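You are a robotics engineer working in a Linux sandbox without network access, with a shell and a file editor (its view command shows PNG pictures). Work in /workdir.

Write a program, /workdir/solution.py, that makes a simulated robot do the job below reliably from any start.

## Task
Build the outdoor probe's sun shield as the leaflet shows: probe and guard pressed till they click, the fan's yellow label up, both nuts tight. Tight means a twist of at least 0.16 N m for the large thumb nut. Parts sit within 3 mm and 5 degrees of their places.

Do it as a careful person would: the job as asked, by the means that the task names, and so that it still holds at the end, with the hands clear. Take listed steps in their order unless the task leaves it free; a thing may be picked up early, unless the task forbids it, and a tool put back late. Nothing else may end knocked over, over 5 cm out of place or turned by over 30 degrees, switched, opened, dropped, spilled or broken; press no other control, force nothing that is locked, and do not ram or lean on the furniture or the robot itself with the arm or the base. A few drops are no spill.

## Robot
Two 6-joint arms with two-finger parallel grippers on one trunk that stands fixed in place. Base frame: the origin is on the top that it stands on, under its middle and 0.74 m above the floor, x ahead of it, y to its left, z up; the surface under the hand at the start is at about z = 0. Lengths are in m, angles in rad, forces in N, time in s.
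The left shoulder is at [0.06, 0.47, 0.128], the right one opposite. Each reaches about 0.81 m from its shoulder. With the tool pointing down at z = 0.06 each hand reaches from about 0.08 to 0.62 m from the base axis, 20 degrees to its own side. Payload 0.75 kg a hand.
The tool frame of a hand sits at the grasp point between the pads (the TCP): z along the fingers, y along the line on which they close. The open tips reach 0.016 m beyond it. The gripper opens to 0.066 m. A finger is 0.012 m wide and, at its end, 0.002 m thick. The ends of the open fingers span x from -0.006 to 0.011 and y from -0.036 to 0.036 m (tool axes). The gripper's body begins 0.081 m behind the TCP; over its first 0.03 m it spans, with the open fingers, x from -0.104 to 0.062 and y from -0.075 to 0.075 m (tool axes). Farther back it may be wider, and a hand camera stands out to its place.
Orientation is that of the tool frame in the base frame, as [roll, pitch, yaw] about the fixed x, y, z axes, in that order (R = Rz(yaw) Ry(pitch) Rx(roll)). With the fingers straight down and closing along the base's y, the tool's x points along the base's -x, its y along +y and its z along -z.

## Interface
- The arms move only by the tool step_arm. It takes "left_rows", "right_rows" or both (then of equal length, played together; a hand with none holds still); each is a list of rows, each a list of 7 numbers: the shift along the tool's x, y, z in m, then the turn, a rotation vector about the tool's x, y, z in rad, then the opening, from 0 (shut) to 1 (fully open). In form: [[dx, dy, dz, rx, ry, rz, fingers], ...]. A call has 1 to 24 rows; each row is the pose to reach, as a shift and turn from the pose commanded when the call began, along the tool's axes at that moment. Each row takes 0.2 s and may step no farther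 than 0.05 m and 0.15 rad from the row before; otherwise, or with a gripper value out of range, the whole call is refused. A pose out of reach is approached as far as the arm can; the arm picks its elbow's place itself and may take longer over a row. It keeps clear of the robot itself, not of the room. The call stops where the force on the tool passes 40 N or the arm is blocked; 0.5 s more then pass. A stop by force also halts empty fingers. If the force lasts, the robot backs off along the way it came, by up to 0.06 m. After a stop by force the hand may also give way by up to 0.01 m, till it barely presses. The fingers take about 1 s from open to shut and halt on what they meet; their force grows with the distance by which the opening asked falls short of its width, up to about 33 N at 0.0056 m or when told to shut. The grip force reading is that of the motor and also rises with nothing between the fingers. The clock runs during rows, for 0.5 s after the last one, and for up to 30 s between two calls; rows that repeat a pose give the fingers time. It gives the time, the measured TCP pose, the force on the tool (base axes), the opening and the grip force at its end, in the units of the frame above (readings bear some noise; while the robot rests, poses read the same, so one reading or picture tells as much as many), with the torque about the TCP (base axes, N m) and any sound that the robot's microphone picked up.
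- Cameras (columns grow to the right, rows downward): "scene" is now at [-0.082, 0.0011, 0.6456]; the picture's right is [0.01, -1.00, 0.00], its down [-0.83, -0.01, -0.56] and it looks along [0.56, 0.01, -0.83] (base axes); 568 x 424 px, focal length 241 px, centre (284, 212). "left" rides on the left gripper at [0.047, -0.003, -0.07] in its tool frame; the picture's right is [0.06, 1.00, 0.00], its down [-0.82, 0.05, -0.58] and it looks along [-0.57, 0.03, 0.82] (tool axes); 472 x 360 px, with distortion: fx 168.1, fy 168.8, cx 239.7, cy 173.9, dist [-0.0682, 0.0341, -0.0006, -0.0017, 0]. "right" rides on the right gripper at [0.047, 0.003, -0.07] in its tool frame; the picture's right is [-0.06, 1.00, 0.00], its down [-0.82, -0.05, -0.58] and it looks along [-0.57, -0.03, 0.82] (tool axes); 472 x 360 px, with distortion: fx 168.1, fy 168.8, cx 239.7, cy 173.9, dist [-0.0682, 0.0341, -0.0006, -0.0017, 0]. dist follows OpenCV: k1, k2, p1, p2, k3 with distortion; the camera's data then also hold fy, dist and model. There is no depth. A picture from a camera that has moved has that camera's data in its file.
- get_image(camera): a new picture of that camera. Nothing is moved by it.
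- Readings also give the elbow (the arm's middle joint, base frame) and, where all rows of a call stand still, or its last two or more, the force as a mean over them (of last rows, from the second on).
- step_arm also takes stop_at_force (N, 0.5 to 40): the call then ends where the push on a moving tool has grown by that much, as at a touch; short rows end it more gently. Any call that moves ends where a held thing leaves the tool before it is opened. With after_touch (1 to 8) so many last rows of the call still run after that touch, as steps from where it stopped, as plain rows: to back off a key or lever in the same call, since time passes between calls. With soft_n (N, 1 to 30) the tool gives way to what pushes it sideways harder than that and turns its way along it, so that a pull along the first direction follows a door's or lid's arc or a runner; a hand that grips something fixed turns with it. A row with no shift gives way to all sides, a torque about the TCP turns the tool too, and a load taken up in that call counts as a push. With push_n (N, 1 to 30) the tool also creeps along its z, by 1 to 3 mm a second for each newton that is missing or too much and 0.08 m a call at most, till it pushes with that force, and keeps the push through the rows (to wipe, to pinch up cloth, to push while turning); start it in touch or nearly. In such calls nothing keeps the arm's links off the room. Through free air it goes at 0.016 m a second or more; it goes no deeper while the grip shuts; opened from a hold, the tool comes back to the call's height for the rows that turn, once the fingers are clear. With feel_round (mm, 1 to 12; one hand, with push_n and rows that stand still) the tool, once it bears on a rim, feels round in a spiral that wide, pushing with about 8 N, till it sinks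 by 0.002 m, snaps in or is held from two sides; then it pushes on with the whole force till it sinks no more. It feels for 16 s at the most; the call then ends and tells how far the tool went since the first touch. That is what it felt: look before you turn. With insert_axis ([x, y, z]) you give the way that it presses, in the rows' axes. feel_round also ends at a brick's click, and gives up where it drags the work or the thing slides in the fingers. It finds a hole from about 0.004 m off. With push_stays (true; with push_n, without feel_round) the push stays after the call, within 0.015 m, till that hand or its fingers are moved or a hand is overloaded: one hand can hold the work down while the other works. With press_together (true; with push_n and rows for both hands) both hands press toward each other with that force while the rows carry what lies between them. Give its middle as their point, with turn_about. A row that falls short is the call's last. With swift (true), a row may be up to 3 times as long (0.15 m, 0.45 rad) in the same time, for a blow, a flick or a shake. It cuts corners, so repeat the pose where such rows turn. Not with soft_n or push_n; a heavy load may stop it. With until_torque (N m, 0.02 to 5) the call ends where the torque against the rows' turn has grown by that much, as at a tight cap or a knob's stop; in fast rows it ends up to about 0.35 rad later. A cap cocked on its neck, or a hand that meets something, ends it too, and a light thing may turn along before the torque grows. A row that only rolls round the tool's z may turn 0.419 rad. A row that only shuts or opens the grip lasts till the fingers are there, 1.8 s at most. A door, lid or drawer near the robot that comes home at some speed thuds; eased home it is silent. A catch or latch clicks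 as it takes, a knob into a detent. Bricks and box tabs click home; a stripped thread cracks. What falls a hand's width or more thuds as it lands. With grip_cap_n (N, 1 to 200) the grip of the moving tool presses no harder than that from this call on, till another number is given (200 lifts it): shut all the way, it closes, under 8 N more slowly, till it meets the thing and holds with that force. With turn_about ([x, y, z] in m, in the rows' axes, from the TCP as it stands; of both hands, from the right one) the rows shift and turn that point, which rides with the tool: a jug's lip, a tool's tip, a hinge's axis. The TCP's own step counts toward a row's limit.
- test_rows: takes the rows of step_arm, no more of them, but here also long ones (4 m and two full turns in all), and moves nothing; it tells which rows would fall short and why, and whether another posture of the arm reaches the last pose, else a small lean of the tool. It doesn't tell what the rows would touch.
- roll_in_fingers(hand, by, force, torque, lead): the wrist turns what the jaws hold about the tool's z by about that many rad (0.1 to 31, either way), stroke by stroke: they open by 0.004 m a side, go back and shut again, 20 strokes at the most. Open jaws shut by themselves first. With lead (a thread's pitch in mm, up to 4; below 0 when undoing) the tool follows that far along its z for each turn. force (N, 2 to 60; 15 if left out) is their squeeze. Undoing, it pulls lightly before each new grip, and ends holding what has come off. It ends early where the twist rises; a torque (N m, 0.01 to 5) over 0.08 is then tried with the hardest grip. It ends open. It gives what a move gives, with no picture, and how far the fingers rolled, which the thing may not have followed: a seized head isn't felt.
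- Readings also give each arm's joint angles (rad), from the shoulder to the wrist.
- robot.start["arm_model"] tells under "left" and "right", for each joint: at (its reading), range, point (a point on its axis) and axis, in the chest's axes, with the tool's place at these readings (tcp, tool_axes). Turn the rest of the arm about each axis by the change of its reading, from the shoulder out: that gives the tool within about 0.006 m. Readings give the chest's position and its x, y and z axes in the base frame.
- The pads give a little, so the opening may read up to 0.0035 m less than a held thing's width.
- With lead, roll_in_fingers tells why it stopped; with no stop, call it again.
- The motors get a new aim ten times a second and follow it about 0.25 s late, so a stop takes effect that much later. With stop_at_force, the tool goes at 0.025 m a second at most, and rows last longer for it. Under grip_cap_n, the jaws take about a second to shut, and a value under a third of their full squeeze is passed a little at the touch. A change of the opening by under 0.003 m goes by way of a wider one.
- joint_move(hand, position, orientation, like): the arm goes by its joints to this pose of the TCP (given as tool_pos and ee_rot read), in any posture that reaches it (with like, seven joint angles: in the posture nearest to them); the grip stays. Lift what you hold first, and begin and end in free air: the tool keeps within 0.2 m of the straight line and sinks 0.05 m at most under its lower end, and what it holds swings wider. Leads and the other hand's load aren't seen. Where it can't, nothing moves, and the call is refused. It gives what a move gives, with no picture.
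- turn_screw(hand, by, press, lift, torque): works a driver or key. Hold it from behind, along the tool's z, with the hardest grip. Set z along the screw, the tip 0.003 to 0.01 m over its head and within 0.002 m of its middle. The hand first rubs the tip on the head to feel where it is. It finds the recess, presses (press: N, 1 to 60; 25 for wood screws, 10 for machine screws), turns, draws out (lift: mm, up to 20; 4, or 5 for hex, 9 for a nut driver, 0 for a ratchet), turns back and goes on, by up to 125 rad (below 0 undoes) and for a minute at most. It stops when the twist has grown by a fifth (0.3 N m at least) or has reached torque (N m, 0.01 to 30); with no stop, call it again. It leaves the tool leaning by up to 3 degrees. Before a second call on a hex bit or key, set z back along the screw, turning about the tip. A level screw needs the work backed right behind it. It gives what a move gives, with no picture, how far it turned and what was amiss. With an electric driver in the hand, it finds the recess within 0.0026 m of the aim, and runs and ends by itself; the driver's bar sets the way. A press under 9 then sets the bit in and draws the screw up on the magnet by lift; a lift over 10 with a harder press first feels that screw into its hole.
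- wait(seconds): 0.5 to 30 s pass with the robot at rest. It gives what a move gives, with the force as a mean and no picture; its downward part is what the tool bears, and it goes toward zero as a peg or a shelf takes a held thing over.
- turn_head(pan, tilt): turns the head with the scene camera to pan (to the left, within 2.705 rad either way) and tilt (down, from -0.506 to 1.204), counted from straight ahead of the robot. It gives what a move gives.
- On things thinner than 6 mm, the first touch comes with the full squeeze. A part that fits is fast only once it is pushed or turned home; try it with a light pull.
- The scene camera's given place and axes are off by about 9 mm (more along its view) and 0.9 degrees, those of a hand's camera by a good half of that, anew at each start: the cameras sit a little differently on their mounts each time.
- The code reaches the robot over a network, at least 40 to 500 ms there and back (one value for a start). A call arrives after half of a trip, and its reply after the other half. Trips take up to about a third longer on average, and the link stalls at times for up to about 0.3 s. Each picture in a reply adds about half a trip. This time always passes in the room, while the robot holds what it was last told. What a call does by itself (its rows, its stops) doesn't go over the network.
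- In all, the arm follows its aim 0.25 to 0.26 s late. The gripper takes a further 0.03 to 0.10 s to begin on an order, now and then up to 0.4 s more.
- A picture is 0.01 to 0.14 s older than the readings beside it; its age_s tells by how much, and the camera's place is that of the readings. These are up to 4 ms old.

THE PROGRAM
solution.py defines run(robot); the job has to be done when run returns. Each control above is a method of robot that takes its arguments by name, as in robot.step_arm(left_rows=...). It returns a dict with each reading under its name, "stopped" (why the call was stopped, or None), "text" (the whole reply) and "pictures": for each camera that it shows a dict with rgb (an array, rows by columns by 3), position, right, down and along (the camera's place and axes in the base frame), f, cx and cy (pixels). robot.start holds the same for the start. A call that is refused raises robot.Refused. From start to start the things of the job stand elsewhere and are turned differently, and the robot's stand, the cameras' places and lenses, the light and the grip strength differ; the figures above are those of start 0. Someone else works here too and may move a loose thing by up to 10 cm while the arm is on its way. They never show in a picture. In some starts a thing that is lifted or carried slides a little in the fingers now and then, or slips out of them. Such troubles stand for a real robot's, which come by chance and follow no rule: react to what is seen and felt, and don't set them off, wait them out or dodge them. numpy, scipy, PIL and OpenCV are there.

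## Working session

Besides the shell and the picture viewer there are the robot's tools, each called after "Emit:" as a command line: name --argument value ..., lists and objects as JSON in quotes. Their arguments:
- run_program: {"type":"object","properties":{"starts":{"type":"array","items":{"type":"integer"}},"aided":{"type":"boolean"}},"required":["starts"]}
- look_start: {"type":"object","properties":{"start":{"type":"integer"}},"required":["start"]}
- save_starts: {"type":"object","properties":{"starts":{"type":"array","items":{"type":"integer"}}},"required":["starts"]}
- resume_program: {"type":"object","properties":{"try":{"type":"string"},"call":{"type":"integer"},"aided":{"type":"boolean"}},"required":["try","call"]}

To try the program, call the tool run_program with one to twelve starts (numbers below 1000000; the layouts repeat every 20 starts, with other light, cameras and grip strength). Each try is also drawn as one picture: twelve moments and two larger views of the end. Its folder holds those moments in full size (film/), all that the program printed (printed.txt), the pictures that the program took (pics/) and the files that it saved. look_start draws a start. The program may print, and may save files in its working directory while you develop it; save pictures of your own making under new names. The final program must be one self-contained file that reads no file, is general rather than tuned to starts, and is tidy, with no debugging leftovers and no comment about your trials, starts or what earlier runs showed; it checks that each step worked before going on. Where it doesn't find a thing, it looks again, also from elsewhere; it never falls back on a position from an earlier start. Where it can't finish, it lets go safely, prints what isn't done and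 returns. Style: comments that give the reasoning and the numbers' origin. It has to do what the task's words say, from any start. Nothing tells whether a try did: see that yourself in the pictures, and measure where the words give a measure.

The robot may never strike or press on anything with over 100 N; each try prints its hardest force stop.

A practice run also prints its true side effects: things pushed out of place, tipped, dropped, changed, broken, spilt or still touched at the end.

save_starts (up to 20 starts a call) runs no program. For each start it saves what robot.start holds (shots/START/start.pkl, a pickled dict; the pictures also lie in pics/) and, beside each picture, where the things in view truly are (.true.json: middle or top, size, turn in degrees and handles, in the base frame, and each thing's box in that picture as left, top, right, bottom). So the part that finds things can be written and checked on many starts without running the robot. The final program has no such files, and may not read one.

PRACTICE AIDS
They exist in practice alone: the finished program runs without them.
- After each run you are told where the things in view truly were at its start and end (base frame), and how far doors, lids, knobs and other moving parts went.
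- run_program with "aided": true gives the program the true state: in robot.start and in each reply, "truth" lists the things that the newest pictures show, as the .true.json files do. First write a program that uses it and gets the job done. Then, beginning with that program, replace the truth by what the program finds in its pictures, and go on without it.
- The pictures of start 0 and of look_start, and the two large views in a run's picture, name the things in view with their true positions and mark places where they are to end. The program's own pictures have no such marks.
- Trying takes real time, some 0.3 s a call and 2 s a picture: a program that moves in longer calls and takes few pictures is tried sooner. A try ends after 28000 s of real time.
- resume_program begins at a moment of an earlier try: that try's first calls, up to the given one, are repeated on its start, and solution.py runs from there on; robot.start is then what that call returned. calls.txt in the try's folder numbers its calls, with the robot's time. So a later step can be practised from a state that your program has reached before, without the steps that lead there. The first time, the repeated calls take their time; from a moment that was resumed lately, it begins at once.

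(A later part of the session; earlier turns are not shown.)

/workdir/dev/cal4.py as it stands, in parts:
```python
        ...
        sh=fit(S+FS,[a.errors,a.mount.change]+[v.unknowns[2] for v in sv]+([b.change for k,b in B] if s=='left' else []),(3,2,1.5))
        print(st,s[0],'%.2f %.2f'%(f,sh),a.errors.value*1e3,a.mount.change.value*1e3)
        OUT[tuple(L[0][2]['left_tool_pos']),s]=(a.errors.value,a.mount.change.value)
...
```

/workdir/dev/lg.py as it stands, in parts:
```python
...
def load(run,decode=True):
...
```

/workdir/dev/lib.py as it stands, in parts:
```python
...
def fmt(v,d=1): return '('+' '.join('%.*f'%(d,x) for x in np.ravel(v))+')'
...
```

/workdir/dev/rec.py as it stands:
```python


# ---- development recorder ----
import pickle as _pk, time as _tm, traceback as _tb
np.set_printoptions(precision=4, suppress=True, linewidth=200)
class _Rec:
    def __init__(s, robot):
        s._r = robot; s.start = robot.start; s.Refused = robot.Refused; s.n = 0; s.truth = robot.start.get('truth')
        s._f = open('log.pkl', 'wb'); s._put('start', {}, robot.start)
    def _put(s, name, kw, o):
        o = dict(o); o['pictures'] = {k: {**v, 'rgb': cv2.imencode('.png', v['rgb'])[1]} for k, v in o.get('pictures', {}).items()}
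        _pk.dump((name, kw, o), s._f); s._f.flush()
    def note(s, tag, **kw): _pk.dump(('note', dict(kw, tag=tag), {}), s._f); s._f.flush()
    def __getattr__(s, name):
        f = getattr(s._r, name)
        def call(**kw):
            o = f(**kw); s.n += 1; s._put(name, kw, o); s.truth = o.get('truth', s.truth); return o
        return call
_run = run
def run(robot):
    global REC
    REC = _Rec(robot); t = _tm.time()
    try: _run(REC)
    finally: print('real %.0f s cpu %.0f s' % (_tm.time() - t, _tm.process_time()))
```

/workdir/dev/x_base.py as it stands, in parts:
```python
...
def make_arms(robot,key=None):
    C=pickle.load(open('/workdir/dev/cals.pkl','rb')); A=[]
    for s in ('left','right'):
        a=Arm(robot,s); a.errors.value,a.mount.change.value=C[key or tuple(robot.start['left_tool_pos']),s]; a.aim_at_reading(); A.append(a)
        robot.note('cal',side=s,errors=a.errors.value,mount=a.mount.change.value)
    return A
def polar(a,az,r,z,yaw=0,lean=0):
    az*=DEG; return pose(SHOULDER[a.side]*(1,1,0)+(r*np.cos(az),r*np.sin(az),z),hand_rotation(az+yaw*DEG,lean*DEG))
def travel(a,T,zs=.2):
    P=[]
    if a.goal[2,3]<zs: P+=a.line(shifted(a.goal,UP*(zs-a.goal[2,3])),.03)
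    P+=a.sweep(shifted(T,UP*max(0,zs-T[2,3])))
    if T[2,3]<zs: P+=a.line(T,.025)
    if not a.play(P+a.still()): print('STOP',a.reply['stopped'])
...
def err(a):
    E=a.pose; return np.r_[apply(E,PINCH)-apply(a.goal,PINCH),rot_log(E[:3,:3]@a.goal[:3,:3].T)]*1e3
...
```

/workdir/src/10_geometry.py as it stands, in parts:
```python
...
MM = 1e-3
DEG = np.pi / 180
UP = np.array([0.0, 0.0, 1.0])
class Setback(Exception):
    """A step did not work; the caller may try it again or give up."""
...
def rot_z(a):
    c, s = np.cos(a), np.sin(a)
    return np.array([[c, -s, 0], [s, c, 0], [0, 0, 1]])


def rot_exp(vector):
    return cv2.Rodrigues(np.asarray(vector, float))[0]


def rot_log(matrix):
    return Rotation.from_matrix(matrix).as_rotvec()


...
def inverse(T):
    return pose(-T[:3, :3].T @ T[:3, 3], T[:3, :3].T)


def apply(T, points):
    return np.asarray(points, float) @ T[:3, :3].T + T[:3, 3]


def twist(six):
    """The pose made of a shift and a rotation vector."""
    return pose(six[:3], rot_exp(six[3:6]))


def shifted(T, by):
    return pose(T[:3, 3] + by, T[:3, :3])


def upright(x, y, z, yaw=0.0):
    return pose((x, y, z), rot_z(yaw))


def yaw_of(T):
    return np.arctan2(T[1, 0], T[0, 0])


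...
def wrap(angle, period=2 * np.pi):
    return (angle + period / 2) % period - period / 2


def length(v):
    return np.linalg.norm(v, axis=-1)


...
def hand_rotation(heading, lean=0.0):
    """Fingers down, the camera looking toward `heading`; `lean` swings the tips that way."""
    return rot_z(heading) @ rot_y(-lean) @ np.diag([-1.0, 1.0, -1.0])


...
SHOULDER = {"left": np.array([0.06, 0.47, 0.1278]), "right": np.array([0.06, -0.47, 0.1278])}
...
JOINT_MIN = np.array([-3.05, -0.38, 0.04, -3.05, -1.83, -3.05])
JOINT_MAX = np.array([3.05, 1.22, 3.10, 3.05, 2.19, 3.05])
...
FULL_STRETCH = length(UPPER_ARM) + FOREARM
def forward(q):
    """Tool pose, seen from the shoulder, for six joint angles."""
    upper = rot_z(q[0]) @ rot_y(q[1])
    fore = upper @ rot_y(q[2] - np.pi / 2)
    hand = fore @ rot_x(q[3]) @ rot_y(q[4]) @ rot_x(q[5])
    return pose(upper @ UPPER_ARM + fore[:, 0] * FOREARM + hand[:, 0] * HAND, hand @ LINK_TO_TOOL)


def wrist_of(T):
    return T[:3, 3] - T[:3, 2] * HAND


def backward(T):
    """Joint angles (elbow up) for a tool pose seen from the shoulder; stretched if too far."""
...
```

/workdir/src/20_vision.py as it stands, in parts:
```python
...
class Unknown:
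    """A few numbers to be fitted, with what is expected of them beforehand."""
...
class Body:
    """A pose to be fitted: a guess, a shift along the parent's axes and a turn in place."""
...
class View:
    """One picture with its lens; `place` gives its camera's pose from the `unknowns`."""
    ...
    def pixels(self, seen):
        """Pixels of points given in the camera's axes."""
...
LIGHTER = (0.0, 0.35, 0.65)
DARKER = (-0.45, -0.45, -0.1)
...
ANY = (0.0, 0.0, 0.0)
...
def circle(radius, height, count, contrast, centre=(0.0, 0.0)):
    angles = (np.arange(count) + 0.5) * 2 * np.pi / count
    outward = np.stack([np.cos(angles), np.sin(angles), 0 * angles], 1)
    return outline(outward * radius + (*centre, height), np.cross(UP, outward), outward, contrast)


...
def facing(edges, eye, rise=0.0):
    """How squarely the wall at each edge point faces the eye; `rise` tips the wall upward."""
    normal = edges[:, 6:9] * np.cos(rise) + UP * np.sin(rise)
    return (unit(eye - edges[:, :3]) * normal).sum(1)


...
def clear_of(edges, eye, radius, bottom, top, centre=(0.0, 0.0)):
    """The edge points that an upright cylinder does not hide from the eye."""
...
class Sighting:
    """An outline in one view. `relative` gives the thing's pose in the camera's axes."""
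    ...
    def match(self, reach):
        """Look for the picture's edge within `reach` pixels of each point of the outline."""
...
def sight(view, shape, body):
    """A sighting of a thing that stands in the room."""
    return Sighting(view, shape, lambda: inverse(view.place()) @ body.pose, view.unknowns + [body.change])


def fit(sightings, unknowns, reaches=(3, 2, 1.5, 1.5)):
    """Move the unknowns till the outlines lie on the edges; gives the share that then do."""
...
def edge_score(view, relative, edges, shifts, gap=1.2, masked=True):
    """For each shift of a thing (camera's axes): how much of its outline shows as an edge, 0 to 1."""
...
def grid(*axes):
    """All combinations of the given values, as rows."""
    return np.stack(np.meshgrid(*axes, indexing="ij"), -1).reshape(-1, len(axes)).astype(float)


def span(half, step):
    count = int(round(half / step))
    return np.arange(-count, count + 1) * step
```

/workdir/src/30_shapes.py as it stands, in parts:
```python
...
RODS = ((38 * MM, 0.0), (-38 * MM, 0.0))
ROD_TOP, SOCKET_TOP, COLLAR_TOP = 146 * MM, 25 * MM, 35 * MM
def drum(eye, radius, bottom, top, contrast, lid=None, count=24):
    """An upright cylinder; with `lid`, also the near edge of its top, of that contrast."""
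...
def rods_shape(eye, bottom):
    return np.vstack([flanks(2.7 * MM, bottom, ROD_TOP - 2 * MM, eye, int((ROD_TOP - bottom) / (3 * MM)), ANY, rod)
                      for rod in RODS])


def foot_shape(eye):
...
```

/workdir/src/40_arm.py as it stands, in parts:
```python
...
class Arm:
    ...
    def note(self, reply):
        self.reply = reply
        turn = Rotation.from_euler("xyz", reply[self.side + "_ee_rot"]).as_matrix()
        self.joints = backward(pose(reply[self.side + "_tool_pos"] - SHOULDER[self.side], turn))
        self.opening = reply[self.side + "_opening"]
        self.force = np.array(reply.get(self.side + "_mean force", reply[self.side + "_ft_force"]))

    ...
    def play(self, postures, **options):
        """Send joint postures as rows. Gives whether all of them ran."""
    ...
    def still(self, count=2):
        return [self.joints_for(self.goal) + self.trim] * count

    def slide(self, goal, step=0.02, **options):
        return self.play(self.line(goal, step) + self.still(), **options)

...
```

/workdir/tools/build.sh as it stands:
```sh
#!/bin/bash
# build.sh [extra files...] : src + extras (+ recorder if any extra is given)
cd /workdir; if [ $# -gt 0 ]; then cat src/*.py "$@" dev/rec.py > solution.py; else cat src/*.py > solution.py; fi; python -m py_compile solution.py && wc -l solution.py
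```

```bash
cd /workdir
cat > dev/x_fine.py <<'EOF'

def run(robot):
    L,R=make_arms(robot); a=L; travel(R,polar(R,0,.27,.24)); az=-50*DEG; Rz=rot_z(az); T=polar(a,-50,.47,.2,0,28); travel(a,T); O=[]
    def e(tag): O.append((tag,a.reply['time_s'],backward(a.told),a.joints.copy(),Rz.T@err(a)[:3],a.force))
    e('arrive')
    for k in range(4): a.note(robot.wait(seconds=.5)); e('wait')
    for k in range(4): a.play(a.still(1)); e('still')
    for k in range(2): a.note(robot.wait(seconds=4)); e('wait4')
    for j,st in ((0,.0005),(4,.0015),(2,.002),(1,.003)):
        for s in [1]*7+[-1]*9: a.trim[j]+=s*st; a.play(a.still(2)); e('j%d'%j)
    a.trim*=0
    for rep in range(2):
        a.slide(shifted(T,UP*.04))
        for k in range(12): a.slide(shifted(a.goal,-UP*.003),.002); e('down')
    pickle.dump(O,open('O.pkl','wb'))
EOF
tools/build.sh dev/x_base.py dev/x_fine.py
```

```text
769 solution.py
```

Emit:
run_program --starts '[2]' --aided true

```text
start 2: the program ran to its end; ended at 142 s after 102 calls; force stops 0; side effects: none; picture: runs/010_start2/film.png
truly, at the start (base frame, m): shield foot middle [0.369, 0.101, 0.073], turned -90.0 degrees; louvre ring middle [0.287, 0.422, 0.012], turned -95.0 degrees; short spacer middle [0.652, -0.189, 0.008], turned -149.0 degrees; short spacer middle [0.219, 0.131, 0.008], turned -138.0 degrees; louvre ring middle [0.261, 0.274, 0.012], turned -172.0 degrees; short spacer middle [0.134, -0.235, 0.008], turned 150.0 degrees; short spacer middle [0.436, -0.245, 0.013], turned 24.0 degrees; louvre ring middle [0.426, 0.41, 0.012], turned -95.0 degrees; short spacer middle [0.197, 0.027, 0.008], turned -54.0 degrees; short spacer middle [0.252, 0.068, 0.008], turned 150.0 degrees; fan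 deck middle [0.413, 0.27, 0.017], turned -95.0 degrees; small fan middle [0.108, -0.167, 0.01], turned 88.0 degrees; shield roof middle [0.432, -0.083, 0.019], turned -90.0 degrees; long spacer middle [0.326, -0.078, 0.024], turned -10.0 degrees; long spacer middle [0.293, -0.169, 0.024], turned -150.0 degrees; long probe middle [0.498, 0.134, 0.022], turned 146.0 degrees
truly, at the end (base frame, m): shield foot middle [0.369, 0.101, 0.073], turned -90.0 degrees; louvre ring middle [0.287, 0.422, 0.012], turned -95.0 degrees; short spacer middle [0.652, -0.189, 0.008], turned -149.0 degrees; short spacer middle [0.219, 0.131, 0.008], turned -138.0 degrees; louvre ring middle [0.261, 0.274, 0.012], turned -172.0 degrees; short spacer middle [0.134, -0.235, 0.008], turned 150.0 degrees; short spacer middle [0.436, -0.245, 0.013], turned 24.0 degrees; louvre ring middle [0.426, 0.41, 0.012], turned -95.0 degrees; short spacer middle [0.197, 0.027, 0.008], turned -54.0 degrees; short spacer middle [0.252, 0.068, 0.008], turned 150.0 degrees; fan deck middle [0.413, 0.27, 0.017], turned -95.0 degrees; small fan middle [0.108, -0.167, 0.01], turned 88.0 degrees; shield roof middle [0.432, -0.083, 0.019], turned -90.0 degrees; long spacer middle [0.326, -0.078, 0.024], turned -10.0 degrees; long spacer middle [0.293, -0.169, 0.024], turned -150.0 degrees; long probe middle [0.498, 0.134, 0.022], turned 146.0 degrees
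real 107 s cpu 1 s
```

```bash
cd /workdir/dev && python - <<'EOF'
from lib import *
O=pickle.load(open('../runs/010_start2/O.pkl','rb')); q0=O[0][2]
for tag,t,c,q,e,f in O:
    if tag[0]!='j' : print(tag,'%.1f'%t,fmt((q-c)*1e3),fmt(e))
for j in (0,4,2,1): print(j,' '.join('%.1f>%.1f'%((c-q0)[j]*1e3,(q-q0)[j]*1e3) for tag,t,c,q,e,f in O if tag=='j%d'%j))
EOF
```

```text
arrive 7.7 (-3.0 2.6 -6.5 2.9 6.4 -9.6) (0.5 -0.9 0.7)
wait 8.9 (-2.8 3.5 -7.6 2.8 8.6 -9.5) (0.4 -0.8 0.5)
wait 10.2 (-2.8 3.2 -6.5 2.8 7.8 -9.5) (0.2 -0.9 0.3)
wait 11.4 (-2.8 3.2 -6.2 2.7 7.5 -9.4) (0.2 -0.9 0.2)
wait 12.6 (-3.7 3.1 -5.8 5.8 7.2 -12.1) (0.2 -0.8 0.2)
still 13.6 (-3.5 2.9 -5.2 5.7 6.8 -11.8) (0.1 -0.7 0.1)
still 14.6 (-3.5 2.9 -4.9 5.7 6.5 -11.8) (0.1 -0.7 -0.0)
still 15.5 (-3.5 2.5 -4.1 5.6 6.0 -11.8) (-0.0 -0.7 -0.1)
still 16.5 (-3.5 2.6 -3.8 5.6 5.7 -11.7) (-0.0 -0.7 -0.2)
wait4 21.3 (-2.4 2.2 -3.0 4.9 6.3 -10.4) (-0.4 -0.3 -0.5)
wait4 26.1 (-2.2 2.0 -2.1 4.8 5.6 -10.1) (-0.5 -0.3 -0.7)
down 103.7 (0.3 13.1 1.7 -2.8 6.7 0.6) (-0.4 -0.4 -7.4)
down 105.3 (0.9 11.2 -1.9 -3.5 1.0 1.0) (1.2 -0.2 -4.6)
down 106.8 (1.3 10.6 -3.5 -4.0 3.3 2.2) (1.0 -0.1 -3.9)
down 108.4 (0.2 8.7 -6.1 -2.6 3.7 -0.6) (1.3 -0.4 -2.0)
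down 109.9 (0.8 8.7 -9.2 -2.1 5.8 0.2) (1.6 -0.0 -1.0)
down 111.7 (0.5 7.7 -6.0 -2.6 3.6 1.1) (1.2 -0.2 -1.6)
down 113.3 (1.2 6.8 -5.2 -4.6 5.9 5.0) (0.5 -0.3 -1.7)
down 114.8 (1.4 6.1 -9.1 -5.1 6.6 6.2) (1.2 -0.2 0.1)
down 116.3 (1.7 4.4 -9.0 -5.3 3.8 3.1) (1.6 -0.1 1.1)
down 117.9 (1.0 3.3 -7.9 -1.8 5.7 -0.8) (0.9 0.1 1.0)
down 119.5 (0.7 2.2 -9.3 -2.1 8.2 -0.4) (0.7 -0.0 1.8)
down 121.1 (0.4 1.1 -8.9 -1.2 7.8 -2.3) (0.7 -0.0 2.3)
down 124.2 (0.6 9.9 -3.3 -0.4 3.5 -3.5) (0.9 0.2 -3.7)
down 125.8 (0.5 8.5 -7.3 -1.7 4.1 -0.4) (1.5 -0.1 -1.5)
down 127.3 (1.3 8.6 -6.4 -1.4 6.2 0.7) (0.9 0.3 -2.1)
down 128.9 (1.3 8.4 -11.5 -1.7 8.6 1.4) (1.5 0.3 -0.2)
down 130.4 (1.4 7.2 -11.1 -3.4 7.6 4.9) (1.5 0.1 0.3)
down 132.0 (1.6 6.2 -9.9 -4.0 5.4 6.3) (1.6 0.0 0.5)
down 133.6 (1.2 4.1 -8.7 -0.3 5.5 -3.4) (1.2 0.5 0.9)
down 135.2 (1.9 3.6 -7.6 -2.5 7.1 -1.1) (0.6 0.4 0.6)
down 136.8 (1.5 2.2 -11.6 -1.3 7.5 -1.3) (1.3 0.5 2.8)
down 138.4 (1.8 1.3 -8.8 -3.3 7.6 0.7) (0.6 0.3 2.1)
down 139.9 (1.7 1.0 -11.9 -2.4 9.0 0.7) (1.1 0.4 3.3)
down 141.4 (1.2 -0.4 -12.1 -2.6 8.7 1.1) (1.1 0.1 4.1)
0 0.5>-2.1 1.0>-2.1 1.5>-2.4 2.0>-2.4 2.5>-2.2 3.0>-0.8 3.5>-1.0 3.0>-1.0 2.5>-0.8 2.0>-0.8 1.5>-0.8 1.0>-0.6 0.5>-0.6 0.0>-0.6 -0.5>-0.6 -1.0>-0.9
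4 1.5>5.4 3.0>5.0 4.5>4.7 6.0>3.1 7.5>3.0 9.0>5.5 10.5>5.1 9.0>4.7 7.5>4.2 6.0>3.8 4.5>3.8 3.0>3.8 1.5>6.6 0.0>7.1 -1.5>5.2 -3.0>-1.4
2 2.0>1.2 4.0>1.5 6.0>4.6 8.0>11.4 10.0>12.3 12.0>14.7 14.0>15.5 12.0>16.4 10.0>15.0 8.0>14.8 6.0>14.0 4.0>9.9 2.0>10.0 0.0>8.9 -2.0>1.7 -4.0>-0.1
1 3.0>2.0 6.0>1.2 9.0>0.9 12.0>5.0 15.0>7.4 18.0>8.5 21.0>12.6 18.0>12.1 15.0>11.7 12.0>12.6 9.0>12.8 6.0>12.6 3.0>12.4 0.0>11.5 -3.0>11.1 -6.0>11.0
```

```bash
cd /workdir
cat > src/40_arm.py <<'EOF'


# ----------------------------------------------------------------------------
# An arm: its errors, its moves and its camera
# ----------------------------------------------------------------------------

MOUNT = {"left": twist((0.0473, -0.0028, -0.0700, -0.4898, -0.4617, 1.4594)),
         "right": twist((0.0472, 0.0028, -0.0699, -0.4691, -0.4980, 1.5745))}
WIDEST = 66 * MM
ROW_SHIFT, ROW_TURN, CALL_ROWS = 0.04, 0.14, 24  # just inside what step_arm accepts
PINCH = np.array([3.8, 0.0, 14.0]) * MM  # in the tool's axes, between the very tips: they touch first


def between(a, b, share):
    """The pose that lies this share of the way from a to b."""
    turn = rot_exp(share * rot_log(b[:3, :3] @ a[:3, :3].T))
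    return pose(a[:3, 3] + share * (b[:3, 3] - a[:3, 3]), turn @ a[:3, :3])


def apart(a, b):
    """The distance and the angle between two poses."""
    return length(a[:3, 3] - b[:3, 3]), length(rot_log(a[:3, :3].T @ b[:3, :3]))


def pinching(point, heading, lean, pinch=PINCH):
    """The tool's pose that has the fingertips round this point."""
    turn = hand_rotation(heading, lean)
    return pose(point - turn @ pinch, turn)


def finger_boxes(opening):
    """The fingers as boxes (low and high corner, tool axes); they thicken from the tips up."""
    boxes, half, levels = [], opening / 2 / MM, (16, 12, 8, 2, -5, -13, -22, -34, -81)
    for high, low in zip(levels, levels[1:]):
        back, front, thick = (np.interp(low, (-50, -18, 16), size)
                              for size in ((-27, -13.5, -1.3), (27, 15.5, 8.7), (25, 16.7, 2)))
        inner = half + 0.1 * (16 - high)
        boxes += [((back, inner, low), (front, half + thick, high)), ((back, -half - thick, low), (front, -inner, high))]
    return np.array(boxes) * MM


# The rest of the hand: wrist, rail, camera, and the bracket opposite the camera.
BODY_BOXES = np.array([((-31, -40, -200), (31, 40, -81)), ((-18, -75, -108), (18, 75, -81)),
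                       ((25, -10, -97), (62, 10, -76)), ((-60, -13, -140), (-30, 13, -90)),
                       ((-108, -22, -145), (-60, 22, -100))]) * MM


class Arm:
    """Takes and gives true poses of the tool; what the motors read and are told stays inside."""

    def __init__(self, robot, side):
        self.robot, self.side = robot, side
        # The joints' zeros (the wrist's by some degrees) and the shoulder's pose are not known.
        self.errors = Unknown([0.015, 0.01, 0.012, 0.05, 0.035, 0.06] + [6 * MM] * 3 + [0.006] * 3)
        self.mount = Body(MOUNT[side], [6 * MM] * 3 + [0.01] * 3)
        self.fingers = WIDEST
        self.load = self.hold = None  # the part in the hand, and its pose in the tool's axes
        self.heard = ""
        self.note(robot.start)
        self.aim_at_reading()

    def note(self, reply):
        self.reply = reply
        turn = Rotation.from_euler("xyz", reply[self.side + "_ee_rot"]).as_matrix()
        self.joints = backward(pose(reply[self.side + "_tool_pos"] - SHOULDER[self.side], turn))
        self.opening = reply[self.side + "_opening"]
        self.force = np.array(reply.get(self.side + "_mean force", reply[self.side + "_ft_force"]))
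        self.heard += reply["text"]

    def aim_at_reading(self):
        self.told, self.goal, self.trim = forward(self.joints), self.pose, np.zeros(3)

    @property
    def base(self):
        return shifted(twist(self.errors.value[6:]), SHOULDER[self.side])

    def pose_at(self, joints):
        return self.base @ forward(joints + self.errors.value[:6])

    @property
    def pose(self):
        return self.pose_at(self.joints)

    def joints_for(self, T):
        return backward(inverse(self.base) @ T) - self.errors.value[:6]

    def bearing(self, point):
        """The direction in which a point lies from the shoulder."""
        return np.arctan2(*(point[:2] - SHOULDER[self.side][:2])[::-1])

    def spare_reach(self, T):
        return FULL_STRETCH - length(wrist_of(inverse(self.base) @ T))

    def reaches(self, T, spare=8 * MM):
        joints = self.joints_for(T)
        return self.spare_reach(T) > spare and np.all((joints > JOINT_MIN) & (joints < JOINT_MAX))

    def raised(self, T, height):
        """This pose with the fingertips at least so high, drawn in as far as the reach demands."""
        T = shifted(T, UP * max(0.0, height - apply(T, PINCH)[2]))
        while self.spare_reach(T) < 6 * MM:
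            T = shifted(T, rot_z(self.bearing(wrist_of(T))) @ (-3 * MM, 0, 0))
        return T

    def line(self, start, goal, step):
        """Poses along a straight line, at most `step` apart."""
        far, turn = apart(start, goal)
        count = int(np.ceil(max(far / step, turn / ROW_TURN) - 1e-3))
        return [between(start, goal, (k + 1) / count) for k in range(count)]

    def sweep(self, start, goal):
        """Poses that take each joint evenly to the goal, so that none meets its limit."""
        start, end = self.joints_for(start), self.joints_for(goal)
        poses = [forward(q) for q in np.linspace(start, end, 9)]
        rows = 8 * max(np.max(np.divide(apart(a, b), (ROW_SHIFT, ROW_TURN))) for a, b in zip(poses, poses[1:]))
        shares = np.cumsum([0.3, 0.7] + [1.0] * int(rows - 0.6) + [0.6, 0.25])  # eased at both ends
        return [self.pose_at(start + (end - start) * share) for share in shares / shares[-1]]

    def play(self, poses, rest=2, **options):
        """Go through these poses and rest for some rows. Gives whether nothing stopped the arm."""
        self.goal = poses[-1] if poses else self.goal
        aims = [forward(self.joints_for(shifted(T, self.trim))) for T in poses + [self.goal] * rest]
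        aims = [T for a, b in zip([self.told] + aims, aims) for T in self.line(a, b, 1.2 * ROW_SHIFT) or [b]]
        for first in range(0, len(aims), CALL_ROWS):
            steps = [inverse(self.told) @ T for T in aims[first:first + CALL_ROWS]]
            rows = [np.r_[T[:3, 3], rot_log(T[:3, :3]), self.fingers / WIDEST].tolist() for T in steps]
            self.note(self.robot.step_arm(**{self.side + "_rows": rows}, **options))
            if self.reply["stopped"]:
                self.aim_at_reading()
                return False
            self.told = self.told @ steps[-1]
        return True

    def slide(self, goal, step=0.02, **options):
        return self.play(self.line(self.goal, goal, step), **options)

    def rise(self, by, step=0.01):
        return self.slide(shifted(self.goal, UP * by), step)

    def grip(self, opening, **options):
        self.fingers = min(opening, WIDEST)
        self.play([], **options)

    def miss(self, goal, point=PINCH):
        """By how much a point that rides with the tool is off from where `goal` would have it."""
        return apply(self.pose, point) - apply(goal, point)

    def sink_to(self, goal, point=PINCH, within=0.8 * MM):
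        """Come straight down on the goal. Gives whether the hand got there.

        Friction leaves the tool off its aim by an amount that stays much the same while it sinks,
        so ever shorter steps, each making up for the last one's error, end within half a millimetre.
        """
        stalled = 0.0
        for _ in range(9):
            self.trim -= self.miss(self.goal, point) * (0.75, 0.75, 1)
            height = self.miss(goal, point)[2]
            if height < within:
                return True
            short = 0.3 * height if height > 7 * MM else 0.0
            if not self.slide(shifted(goal, UP * short), max(height / 4, 1.5 * MM)):
                return False
            gained = height - self.miss(goal, point)[2]
            stalled = stalled + height - short if gained < 0.25 * (height - short) else 0.0
            if stalled > 5 * MM:
                break
        return False

    def look(self):
        """A picture from the hand's camera, placed by the present reading."""
        return self.view_of(self.robot.get_image(camera=self.side)["pictures"][self.side])

    def view_of(self, picture):
        joints, rounding = self.joints, Unknown([0.15 * MM] * 3 + [0.001] * 3)
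        view = View(picture, lambda: self.pose_at(joints) @ twist(rounding.value) @ self.mount.pose,
                    [self.errors, self.mount.change, rounding])
        view.opening = self.opening
        hidden = np.zeros(view.hidden.shape, np.uint8)
        for box in finger_boxes(self.opening):
            seen = apply(inverse(self.mount.pose), grid(*np.linspace(*box, 4).T))
            corners = np.clip(view.pixels(seen[seen[:, 2] > 8 * MM]), -2000, 2000)
            cv2.fillConvexPoly(hidden, cv2.convexHull(corners.round().astype(np.int32)), 1)
        view.hidden = cv2.dilate(hidden, np.ones((3, 3))) > 0
        return view
EOF
cat >> src/30_shapes.py <<'EOF'


class Kind:
    """A sort of part (sizes in mm, angles in degrees).

    The fingers go round one of `grips`, across `width`, leaning by one of `leans` (best first).
    `square_on` is the step between the headings that the shape allows them, and `period` the
    least turn after which the part looks the same; 0 stands for any.
    """

    def __init__(self, name, shape, radius, height, width, grips, leans, square_on=0, period=0):
        self.name, self.shape = name, shape
        self.radius, self.height, self.width = radius * MM, height * MM, width * MM
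        self.grips, self.leans = np.array(grips) * MM, np.array(leans) * DEG
        self.square_on, self.period = square_on * DEG, period * DEG


# A slender part is held aslant: then a rod passes beside the hand's body, and the camera sees the
# part's lower end. The fan is held high, so that the fingertips stay above the deck's frame.
ASLANT, STEEP = (30, 36, 42), (0, 10, 20)
SHORT = Kind("short spacer", short_spacer_shape, 6.5, 16, 13, [(0, 0, 9.5)], ASLANT)
LONG = Kind("long spacer", long_spacer_shape, 6.5, 38, 13, [(0, 0, 18)], ASLANT)
PROBE = Kind("probe", probe_shape, 6, 43, 12, [(0, 0, 16)], ASLANT)
GUARD = Kind("probe guard", guard_shape, 6.5, 25, 13, [(0, 0, 13)], ASLANT)
NUT = Kind("thumb nut", nut_shape, 12.5, 14, 25, [(0, 0, 9)], STEEP)
FAN = Kind("fan", fan_shape, 28, 20, 40, [(0, 0, 14.5)], STEEP, 90, 90)
RING = Kind("louvre ring", ring_shape, 60, 14, 35, [(0, 42.5, 4), (0, -42.5, 4)], (0,), 180, 180)
DECK = Kind("fan deck", deck_shape, 60, 24, 47, [(0, 0, 18.5)], (0, 10), 180, 180)
ROOF = Kind("roof", roof_shape, 60, 28, 18, [(0, 0, 20.5)], (20, 10, 30, 40), 0, 180)
FOOT = Kind("foot", foot_shape, 65, 12, 0, [], (), 0, 180)
PLATES = (RING, DECK, ROOF)


class Part:
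    def __init__(self, kind, place):
        self.kind, self.pose = kind, place

    @property
    def position(self):
        return self.pose[:3, 3]

    def hull(self):
        """Points on the part that the hands must keep clear of."""
        kind = self.kind
        if kind in PLATES:
            hoops = [(60, 3), (60, 6.5), (49, 14), (37, 14), (25, 14)] + {DECK: [(28, 24)], ROOF: [(9, 28)]}.get(kind, [])
            hoops = np.array(hoops) * MM
        else:
            hoops = [(kind.radius, height) for height in np.arange(kind.height, 0, -6 * MM)]
        return apply(self.pose, np.vstack([hoop(radius, height) for radius, height in hoops]))


def hoop(radius, height, centre=(0.0, 0.0)):
    return circle(radius, height, 6 + int(radius / MM * 0.8), ANY, centre)[:, :3]
EOF
cat > src/50_room.py <<'EOF'


# ----------------------------------------------------------------------------
# The shield as far as it is built
# ----------------------------------------------------------------------------

PLATE_THICKNESS, PLATE_TOP = 3 * MM, 14 * MM


class Stack:
    """The foot and what is on it. The foot is loose, so its pose is measured afresh for each part."""

    def __init__(self, place):
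        self.pose = place
        self.fitted = []  # parts, with poses in the foot's axes
        self.levels = [COLLAR_TOP, COLLAR_TOP]  # how high each rod is filled

    @property
    def position(self):
        return self.pose[:3, 3]

    def hull(self):
        rods = [hoop(3 * MM, height, rod) for rod in RODS for height in np.arange(ROD_TOP, 12 * MM, -8 * MM)]
        foot = [hoop(65 * MM, 4 * MM), hoop(65 * MM, 12 * MM), hoop(45 * MM, 12 * MM), hoop(10.5 * MM, SOCKET_TOP)]
        return apply(self.pose, np.vstack(rods + foot + [part.hull() for part in self.fitted]))

    def shape(self, eye):
        plates = [part for part in self.fitted if part.kind in PLATES]
        if not plates:
            edges = foot_shape(eye)
        else:
            top = plates[-1]
            below = clear_of(drum(eye, 65 * MM, 0, 11.2 * MM, DARKER, count=80), eye, 62 * MM,
                             plates[0].position[2], top.position[2] + 8 * MM)
            rim = circle(60 * MM, top.position[2] + 6.4 * MM, 80, LIGHTER)
            rim = rim[(facing(rim, eye, 55 * DEG) > 0.08) & (facing(rim, eye) < 0)]
            edges = np.vstack([below, rim])
            for rod in RODS:
                edges = clear_of(edges, eye, 4.2 * MM, 0, ROD_TOP, rod)
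            edges = np.vstack([edges, rods_shape(eye, min(self.levels) + 3 * MM)])
        for part in self.fitted:
            if part.kind not in PLATES:
                edges = clear_of(edges, eye, part.kind.radius + MM, part.position[2],
                                 part.position[2] + part.kind.height + MM, part.position[:2])
        return edges


# ----------------------------------------------------------------------------
# What is where, and ways for the hands that keep clear of it
# ----------------------------------------------------------------------------

def gap_to(points, boxes):
    """The least distance from any of the points to any of the boxes; below 0 inside."""
    beyond = np.maximum(boxes[:, 0] - points[:, None], points[:, None] - boxes[:, 1])
    return np.min(length(np.maximum(beyond, 0)) + np.minimum(beyond.max(2), 0), initial=1.0)


BODY_CORNERS = np.vstack([grid(*box.T) for box in BODY_BOXES])


class Room:
    def __init__(self):
        self.loose, self.stack = [], None
        self.furniture = np.vstack([hoop(0.05, height)[::3] for height in np.arange(0, 0.4, 0.02)])  # the trunk

    def obstacles(self, but=None):
        things = [part for part in self.loose + [self.stack] if part not in (but, None)]
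        return np.vstack([self.furniture] + [thing.hull() for thing in things])

    @staticmethod
    def clearance(points, poses, opening, load=None):
        """The hand's least gap on these poses. The body is less well known and counts 6 mm wider."""
        boxes = np.vstack([finger_boxes(opening), BODY_BOXES + np.array([-6, 6])[:, None] * MM])
        least = 1.0
        for T in poses:
            near = apply(inverse(T), points)
            near = near[np.all((near > (-0.145, -0.135, -0.23)) & (near < (0.1, 0.135, 0.09)), 1)]
            least = min(least, gap_to(near, boxes), apply(T, BODY_CORNERS)[:, 2].min() - 12 * MM)
            if load is not None:
                kind, hold = load
                round_it = apply(inverse(hold), near)
                least = min(least, gap_to(np.c_[length(round_it[:, :2]), round_it[:, 2]],
                                          np.array([[(-1, 0), (kind.radius, kind.height)]])))
        return least

    def travel(self, arm, goal):
        """Up, across and down to the goal, by the lowest way that keeps 2 cm from everything."""
        points, ways = self.obstacles(), []
        load = arm.load and (arm.load.kind, arm.hold)
        opening = max(arm.opening, arm.fingers)
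        enough = min(0.02, self.clearance(points, [arm.goal, goal], opening, load) - MM)
        for height in (0.0, 0.075, 0.11, 0.15, 0.19, 0.22):
            if height == 0 and apart(arm.goal, goal)[0] > 0.03:
                continue
            up, over = arm.raised(arm.goal, height), arm.raised(goal, height)
            way = arm.line(arm.goal, up, 0.025) + arm.sweep(up, over) + arm.line(over, goal, 0.02)
            fine = [T for a, b in zip([arm.goal] + way, way) for T in arm.line(a, b, 0.015)]
            ways.append((self.clearance(points, fine, opening, load), way))
            if ways[-1][0] >= enough:
                break
        gap, way = max(ways, key=lambda way: way[0])
        if gap < min(enough, 6 * MM):
            raise Setback("no free way for the hand")
        arm.trim = np.zeros(3)
        if not arm.play(way):
            raise Setback("the arm was stopped on its way")
EOF
python - <<'EOF'
import json,glob,numpy as np
for s in range(20):
    d=json.load(open(f'/workdir/shots/{s}/pics/000_scene.true.json'))
    f=[t for t in d['things'] if t['name']=='shield foot'][0]; c=np.array(f['centre'][:2]); y=np.radians(f['yaw']); u=np.array([np.cos(y),np.sin(y)])*.038
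    print(s,'%.3f %.3f R%.3f'%(*sorted(np.linalg.norm(c+k*u-(.06,.47)) for k in(1,-1)),np.linalg.norm(c-(.06,-.47))),end=' | ')
EOF
```

```text
0 0.447 0.505 R0.654 | 1 0.476 0.536 R0.654 | 2 0.453 0.511 R0.649 | 3 0.492 0.548 R0.635 | 4 0.446 0.513 R0.643 | 5 0.456 0.514 R0.657 | 6 0.391 0.434 R0.608 | 7 0.449 0.502 R0.652 | 8 0.445 0.496 R0.685 | 9 0.445 0.504 R0.663 | 10 0.463 0.519 R0.684 | 11 0.438 0.438 R0.636 | 12 0.438 0.492 R0.684 | 13 0.474 0.538 R0.608 | 14 0.447 0.505 R0.654 | 15 0.508 0.543 R0.692 | 16 0.450 0.495 R0.642 | 17 0.479 0.534 R0.642 | 18 0.462 0.509 R0.663 | 19 0.464 0.513 R0.677 | 
```

```bash
cd /workdir && python - <<'EOF'
p='/workdir/src/50_room.py'; s=open(p).read()
a=s.index("    @staticmethod\n    def clearance"); b=s.index("    def travel")
s=s[:a]+'''    @staticmethod
    def gaps(points, poses, opening, load=None):
        """The least gaps on these poses: at the fingers with their load, and at the hand's body."""
        fingers, at_fingers, at_body = finger_boxes(opening), 1.0, 1.0
        for T in poses:
            near = apply(inverse(T), points)
            near = near[np.all((near > (-0.145, -0.135, -0.23)) & (near < (0.1, 0.135, 0.09)), 1)]
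            at_fingers = min(at_fingers, gap_to(near, fingers))
            at_body = min(at_body, gap_to(near, BODY_BOXES), apply(T, BODY_CORNERS)[:, 2].min() - 8 * MM)
            if load is not None:
                kind, hold = load
                near = apply(inverse(hold), near)
                at_fingers = min(at_fingers, gap_to(np.c_[length(near[:, :2]), near[:, 2]],
                                                    np.array([[(-1, 0), (kind.radius, kind.height)]])))
        return np.array([at_fingers, at_body - 6 * MM])  # the body's shape is less well known

    def ease(self, arm, points, poses, opening):
        """How well a straight way down suits an arm (more is better), or None if it cannot go it."""
        if not (arm.reaches(poses[0]) and arm.reaches(poses[-1])):
            return None
        gaps = self.gaps(points, poses, opening)
        if gaps.min() < 0:
            return None
        return np.minimum(gaps, (6 * MM, 15 * MM)) @ (2, 1) - 1.5 * MM * abs(arm.joints_for(poses[0])[5])

'''+s[b:]
s=s.replace("self.clearance(points, [arm.goal, goal], opening, load)","self.gaps(points, [arm.goal, goal], opening, load).min()").replace("self.clearance(points, fine, opening, load)","self.gaps(points, fine, opening, load).min()")
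open(p,'w').write(s)
p='/workdir/src/40_arm.py'; s=open(p).read()
s=s.replace("def sink_to(self, goal, point=PINCH, within=0.8 * MM):","def sink_to(self, goal, point=PINCH, within=0.8 * MM, steer=0.75):").replace("(0.75, 0.75, 1)","(steer, steer, 1)")
open(p,'w').write(s)
EOF
cat > src/70_handling.py <<'EOF'


# ----------------------------------------------------------------------------
# Taking parts up and setting them down
# ----------------------------------------------------------------------------

PLAY = 16 * MM  # how much wider than a part the fingers come down round it
HOVER = 22 * MM  # how far above a part's top they stop for a look


def column(T, lowest, highest):
    """Poses straight above this one, about a centimetre apart."""
    return [shifted(T, UP * height) for height in np.linspace(lowest, highest, 2 + int((highest - lowest) / 0.012))]


class Handler:
    def __init__(self, robot):
        self.robot = robot
        self.left, self.right = Arm(robot, "left"), Arm(robot, "right")
        self.room = Room()

    def park(self, arm):
        """Straight ahead of its own shoulder, an arm is out of the other's way and out of sight."""
        rest = pose(SHOULDER[arm.side] + (0.28, 0, 0.11), hand_rotation(0))
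        if apart(arm.goal, rest)[0] > 0.02:
            self.room.travel(arm, rest)

    def go(self, arm, goal):
        self.park(self.right if arm is self.left else self.left)
        self.room.travel(arm, goal)
        self.check_load(arm)

    def check_load(self, arm):
        if arm.load is not None and arm.opening < 0.6 * arm.load.kind.width:
            kind, arm.load = arm.load.kind, None
            raise Setback(f"the {kind.name} is not in the fingers")

    def best_grasp(self, arm, part, suits):
        kind, points, options = part.kind, self.room.obstacles(but=part), []
        headings = yaw_of(part.pose) + np.arange(0, 2 * np.pi, kind.square_on or 15 * DEG)
        for rank, lean in enumerate(kind.leans):
            for grip in kind.grips:
                for heading in headings:
                    grasp = pinching(apply(part.pose, grip), heading, lean)
                    ease = self.room.ease(arm, points, column(grasp, 0, kind.height + HOVER - grip[2]), kind.width + PLAY)
                    if ease is not None:
                        options.append((ease - 3 * MM * rank, grasp))
        for _, grasp in sorted(options, key=lambda option: -option[0]):
            if suits(inverse(grasp) @ part.pose):
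                return grasp
        return None

    def locate(self, part, view):
        kind, camera = part.kind, inverse(view.place())
        edges = kind.shape(inverse(camera @ part.pose)[:3, 3])
        shifts = grid(span(10 * MM, MM), span(10 * MM, MM), [0])
        best = shifts[np.argmax(edge_score(view, camera @ part.pose, edges, shifts @ camera[:3, :3].T))]
        body = Body(shifted(part.pose, best), [3 * MM, 3 * MM, 0.4 * MM, 1e-4, 1e-4, 0.1 if kind.period else 1e-4])
        share = fit([sight(view, kind.shape, body)], [body.change])
        if share < 0.5:
            raise Setback(f"the {kind.name} is not where it was")
        part.pose = body.pose

    def take(self, arm, part, grasp):
        kind = part.kind
        hold = inverse(grasp) @ part.pose
        arm.fingers = WIDEST
        self.go(arm, arm.raised(grasp, part.position[2] + kind.height + HOVER))
        self.locate(part, arm.look())
        arm.fingers = kind.width + PLAY
        if not arm.sink_to(part.pose @ inverse(hold)):
            raise Setback(f"the fingers do not get round the {kind.name}")
        arm.grip(0)
        arm.load, arm.hold = part, inverse(arm.pose) @ part.pose
        arm.hold[1, 3] = hold[1, 3]  # the jaws draw it to their middle
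        self.room.loose.remove(part)
        self.check_load(arm)

    def measure_hold(self, arm, view):
        kind = arm.load.kind
        # What slides in the fingers stays between them and swings about their tips.
        swing = Body(pose(PINCH), [2 * MM, 0.5 * MM, 2 * MM, 0.02, 0.08, 0.02])
        hold = pose(-PINCH) @ arm.hold
        share = fit([Sighting(view, kind.shape, lambda: inverse(arm.mount.pose) @ swing.pose @ hold, [swing.change])],
                    [swing.change])
        arm.hold = swing.pose @ hold
        return share

    def ways_to_hold(self, arm, kind, hold, place, period):
        """The tool's poses that bring a held part to this place, however it is turned there."""
        return [place @ upright(0, 0, 0, yaw) @ inverse(hold) for yaw in np.arange(0, 2 * np.pi, period or 15 * DEG)]

    def let_go(self, arm, away, play=8 * MM):
        part, arm.load = arm.load, None
        arm.grip(part.kind.width + play)
        arm.play(arm.line(arm.goal, shifted(arm.goal, UP * 0.012), 4 * MM)
                 + arm.line(shifted(arm.goal, UP * 0.012), shifted(arm.goal, UP * away), 0.015))
        return part

    def free_spots(self):
        spots = grid(np.arange(0.14, 0.32, 0.01), np.arange(-0.1, 0.1, 0.01), [0])
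        points = self.room.obstacles()
        room = np.array([length(points[:, :2] - spot[:2]).min() for spot in spots])
        spots = spots[np.argsort(-np.minimum(room, 0.07) + 0.1 * abs(spots[:, 1]) + (spots[:, 0] > 0.195))]
        return spots[:8]

    def set_down(self, arm):
        kind, points, options = arm.load.kind, self.room.obstacles(), []
        for spot in self.free_spots():
            for goal in self.ways_to_hold(arm, kind, arm.hold, pose(spot), 0):
                ease = self.room.ease(arm, points, column(goal, 0, 0.05), kind.width + PLAY)
                if ease is not None:
                    options.append((ease, goal))
            if options:
                break
        else:
            raise Setback("no free place on the table")
        goal = max(options, key=lambda option: option[0])[1]
        place = goal @ arm.hold
        self.go(arm, shifted(goal, UP * 0.03))
        self.measure_hold(arm, arm.look())
        arm.sink_to(place @ inverse(arm.hold), arm.hold[:3, 3], 0.4 * MM)
        standing = arm.pose @ arm.hold
        part = self.let_go(arm, kind.height + 0.01, PLAY)
        part.pose = upright(*standing[:2, 3], place[2, 3], yaw_of(standing))
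        self.room.loose.append(part)
        return part
EOF
cat > src/80_building.py <<'EOF'


class Builder(Handler):
    def seat_of(self, kind, rod):
        """A part's place in the foot's axes, and how far above that it first meets what guides it."""
        level = self.room.stack.levels[rod]
        if kind is PROBE:
            return upright(0, 0, SOCKET_TOP - 6 * MM), 6 * MM
        if kind is GUARD:
            return upright(0, 0, SOCKET_TOP + 18 * MM), 19 * MM
        if kind is FAN:
            return upright(0, 0, level), 10 * MM
        if kind in PLATES:
            return upright(0, 0, level + PLATE_THICKNESS - PLATE_TOP), ROD_TOP - level
        return upright(*RODS[rod], level), ROD_TOP - level

    def best_way_on(self, kind, rod, hold):
        arm, points, options = self.left, self.room.obstacles(), []
        seat, entry = self.seat_of(kind, rod)
        for short in (0, 5 * MM, 10 * MM):
            for goal in self.ways_to_hold(arm, kind, hold, self.room.stack.pose @ seat, kind.period):
                ease = self.room.ease(arm, points, column(goal, short, entry + 15 * MM), kind.width + 6 * MM)
                if ease is not None:
                    options.append((ease - short / 3, inverse(self.room.stack.pose) @ goal @ hold, short))
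        return max(options, key=lambda option: option[0])[1:] if options else None

    def measure_stack(self, views):
        stack = self.room.stack
        body = Body(stack.pose, [2 * MM, 2 * MM, 0.1 * MM, 1e-4, 1e-4, 0.04])
        share = fit([sight(view, stack.shape, body) for view in views], [body.change], (5, 3, 2, 1.5))
        stack.pose = upright(*body.pose[:2, 3], stack.position[2], yaw_of(body.pose))
        return share

    def fetch(self, kind, rod):
        for _ in range(2):
            part = min((p for p in self.room.loose if p.kind is kind), key=lambda p: length(p.position - SHOULDER["left"]))
            grasp = self.best_grasp(self.left, part, lambda hold: self.best_way_on(kind, rod, hold))
            if grasp is not None:
                return self.take(self.left, part, grasp)
            grasp = self.best_grasp(self.right, part, lambda hold: True)
            if grasp is None:
                break
            self.take(self.right, part, grasp)
            self.set_down(self.right)
        raise Setback(f"no way to take the {kind.name}")

    def put_on(self, kind, rod):
        arm, stack = self.left, self.room.stack
        entry = self.seat_of(kind, rod)[1]
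        seat, short = self.best_way_on(kind, rod, arm.hold)
        def above(height):
            return shifted(stack.pose @ seat @ inverse(arm.hold), UP * height)
        self.go(arm, above(entry + 20 * MM))
        for nudge in [(0, 0), (0, 0), (1.2, 0), (-1.2, 0), (0, 1.2), (0, -1.2)]:
            view = arm.look()
            h0 = arm.hold; p0 = stack.pose
            s1 = self.measure_hold(arm, view)
            s2 = 0 if kind in PLATES else self.measure_stack([view])
            point, nudge = arm.hold[:3, 3], np.r_[nudge, 0] * MM
            arm.sink_to(shifted(above(entry + 2 * MM), nudge), point)
            e0 = arm.miss(above(entry), point)
            on = arm.sink_to(shifted(above(entry - 5 * MM), nudge), point, 2 * MM, 0)
            print(kind.name[:7], '%.2f %.2f' % (s1, s2), 'hold', fmt((arm.hold - h0)[:3, 3] * 1e3), '%.1f' % (apart(arm.hold, h0)[1] / DEG), 'stk', fmt((stack.pose - p0)[:2, 3] * 1e3), fmt(e0 * 1e3), fmt(arm.miss(above(entry), point) * 1e3), on)
            self.check_load(arm)
            if on:
                break
            arm.trim[2] = 0
            arm.slide(above(entry + 20 * MM), 5 * MM)
        else:
            raise Setback(f"the {kind.name} does not go on")
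        if kind is NUT:
            return
        arm.slide(above(min(short + 8 * MM, entry - 5 * MM)), 6 * MM)
        ok = arm.sink_to(above(short), point, MM, 0)
        txt = '   %s %s F%s' % (ok, fmt(arm.miss(above(0), point) * 1e3), fmt(arm.force))
        if kind in (PROBE, GUARD):
            arm.heard = arm.reply["text"]
            for _ in range(8):
                if "click" in arm.heard or arm.force[2] > 28:
                    break
                arm.rise(-4 * MM, 2 * MM)
                txt += '\n     %s F%s %s' % (fmt(arm.miss(above(0), point) * 1e3), fmt(arm.force), extra(arm.reply))
            arm.rise(-(arm.miss(arm.goal)[2] - arm.trim[2]) * -0.8, 4 * MM)
        part = self.let_go(arm, ROD_TOP + 0.02 - apply(arm.pose, PINCH)[2], 6 * MM)
        part.pose = seat
        stack.fitted.append(part)
        if kind in PLATES:
            stack.levels = [level + PLATE_THICKNESS for level in stack.levels]
        elif kind in (SHORT, LONG):
            stack.levels[rod] += kind.height
        view = self.look_at_stack(); p0 = stack.pose
        s = self.measure_stack([view])
        c = apply(stack.pose @ seat, (0, 0, kind.height / 2))
        print(txt, 'after %.2f' % s, fmt((stack.pose - p0)[:2, 3] * 1e3), '%.1f' % (apart(stack.pose, p0)[1] / DEG), 'true', rel(near(self.robot, NAME[kind], c), c), 'foot', rel(near(self.robot, 'shield foot', c), stack.position + UP * .073))

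    def look_at_stack(self, aside=0.0):
        """From above the rods' tops and square to their line, both stand clear between the fingers."""
        arm, stack = self.left, self.room.stack
        bearing = arm.bearing(stack.position)
        heading = bearing + wrap(yaw_of(stack.pose) + np.pi / 2 - bearing, np.pi) + aside
        arm.fingers = WIDEST
        self.go(arm, pinching(stack.position + rot_z(heading) @ (-0.015, 0, ROD_TOP + 0.025), heading, 12 * DEG))
        return arm.look()


STEPS = ([(PROBE, 0), (GUARD, 0)] + 3 * [(RING, 0), (SHORT, 0), (SHORT, 1)]
         + [(DECK, 0), (FAN, 0), (LONG, 0), (LONG, 1), (ROOF, 0), (NUT, 0), (NUT, 1)])
EOF
cat > dev/x_util.py <<'EOF'

import pickle,glob,os
NAME={SHORT:'short spacer',LONG:'long spacer',PROBE:'long probe',GUARD:'sintered probe guard',NUT:'large thumb nut',RING:'louvre ring',DECK:'fan deck',ROOF:'shield roof',FAN:'small fan',FOOT:'shield foot'}
KIND={v:k for k,v in NAME.items()}
def fmt(v,d=1): return '('+' '.join('%.*f'%(d,x) for x in np.ravel(v))+')'
def extra(o): return ' | '.join(l for l in o['text'].split('\n') if not re.match('left_|right_|chest|head|time|left joints allow|right joints allow',l))
def near(robot,name,p):
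    c=[t for t in robot.truth or [] if t['name']==name]
    return min(c,key=lambda t:length(np.subtract(t['centre'],p))) if c else None
def rel(t,p): return 'none' if t is None else fmt((np.subtract(t['centre'],p))*1e3)+'T%d'%t['tilt']
class _P(pickle.Pickler):
    def persistent_id(s,o):
        if isinstance(o,Kind): return 'K'+NAME[o]
        if type(o).__name__=='_Rec': return 'R'
        if isinstance(o,View): return 'V'
        if isinstance(o,type) and globals().get(o.__name__) is o and o is not Rotation: return 'C'+o.__name__
def checkpoint(b,tag):
    r=b.robot; o=r.wait(seconds=0.5)
    with open('ck_%.1f_%.4f_%d_%s.pkl'%(o['time_s'],o['left_tool_pos'][0],r.n,tag),'wb') as f: _P(f).dump((b,tag))
def restore(robot):
    o=robot.start
    if o['time_s']==0: return None,None
    class U(pickle.Unpickler):
        def persistent_load(s,p): return robot if p=='R' else None if p=='V' else KIND[p[1:]] if p[0]=='K' else globals()[p[1:]]
    c=min(sorted(glob.glob('/workdir/runs/*/ck_*.pkl'))[::-1],key=lambda f:abs(float(f.split('ck_')[1].split('_')[0])-o['time_s'])+1000*abs(float(f.split('ck_')[1].split('_')[1])-o['left_tool_pos'][0]))
    print('restored',c[14:],o['time_s'],o['left_tool_pos'][0]); b,tag=U(open(c,'rb')).load()
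    for a in (b.left,b.right): robot.note('cal',side=a.side,errors=a.errors.value,mount=a.mount.change.value)
    return b,tag
EOF
cat > dev/x_aided.py <<'EOF'

def sync(b):
    for t in b.robot.truth:
        k=KIND[t['name']]; P=upright(*t['centre'][:2],t['foot_top_z'][0],t['yaw']*DEG)
        if k is FOOT:
            if b.room.stack is None: b.room.stack=Stack(P)
        elif P[2,3]<.01 and not any(p.kind is k and length(p.position-P[:3,3])<.008 for p in b.room.loose): b.room.loose.append(Part(k,P))
def setup(robot):
    b=Builder(robot); C=pickle.load(open('/workdir/dev/cals.pkl','rb'))
    b.room.furniture=np.vstack([b.room.furniture,grid(np.arange(.2,.63,.015),[-.375,-.39,-.41,-.43],[.086]),grid(np.arange(.2,.63,.015),[-.38],[.02,.05])]+[grid([.535+z*.25],np.arange(-.13,.37,.015),[z]) for z in np.arange(0,.3,.02)])
    for a in (b.left,b.right):
        a.errors.value,a.mount.change.value=C[tuple(robot.start['left_tool_pos']),a.side]; a.aim_at_reading(); robot.note('cal',side=a.side,errors=a.errors.value,mount=a.mount.change.value)
    sync(b); b.park(b.left); b.park(b.right)
    for pan,tilt in ((1.3,1.0),(-1.3,.8),(-2.3,1.0)): robot.turn_head(pan=pan,tilt=tilt); robot.get_image(camera='scene'); sync(b)
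    robot.turn_head(pan=0.2,tilt=1.0)
    print(len(b.room.loose),b.measure_stack([b.look_at_stack(-.5),b.look_at_stack(.5)])); sync(b); return b
def run(robot):
    b,first=restore(robot)
    if b is None: b,first=setup(robot),0
    for i in range(int(first),len(STEPS)):
        kind,rod=STEPS[i]; checkpoint(b,i)
        if kind is NUT: return
        for attempt in range(3):
            try: b.fetch(kind,rod); break
            except Setback as e:
                print('SETBACK',e); b.room.loose=[p for p in b.room.loose if p.kind is not kind]; b.park(b.left); b.park(b.right)
                for pan,tilt in ((1.3,1.0),(-1.3,.8),(.2,1.0)): robot.turn_head(pan=pan,tilt=tilt); robot.get_image(camera='scene'); sync(b)
        b.put_on(kind,rod)
EOF
tools/build.sh dev/x_util.py dev/x_aided.py
```

```text
1167 solution.py
```

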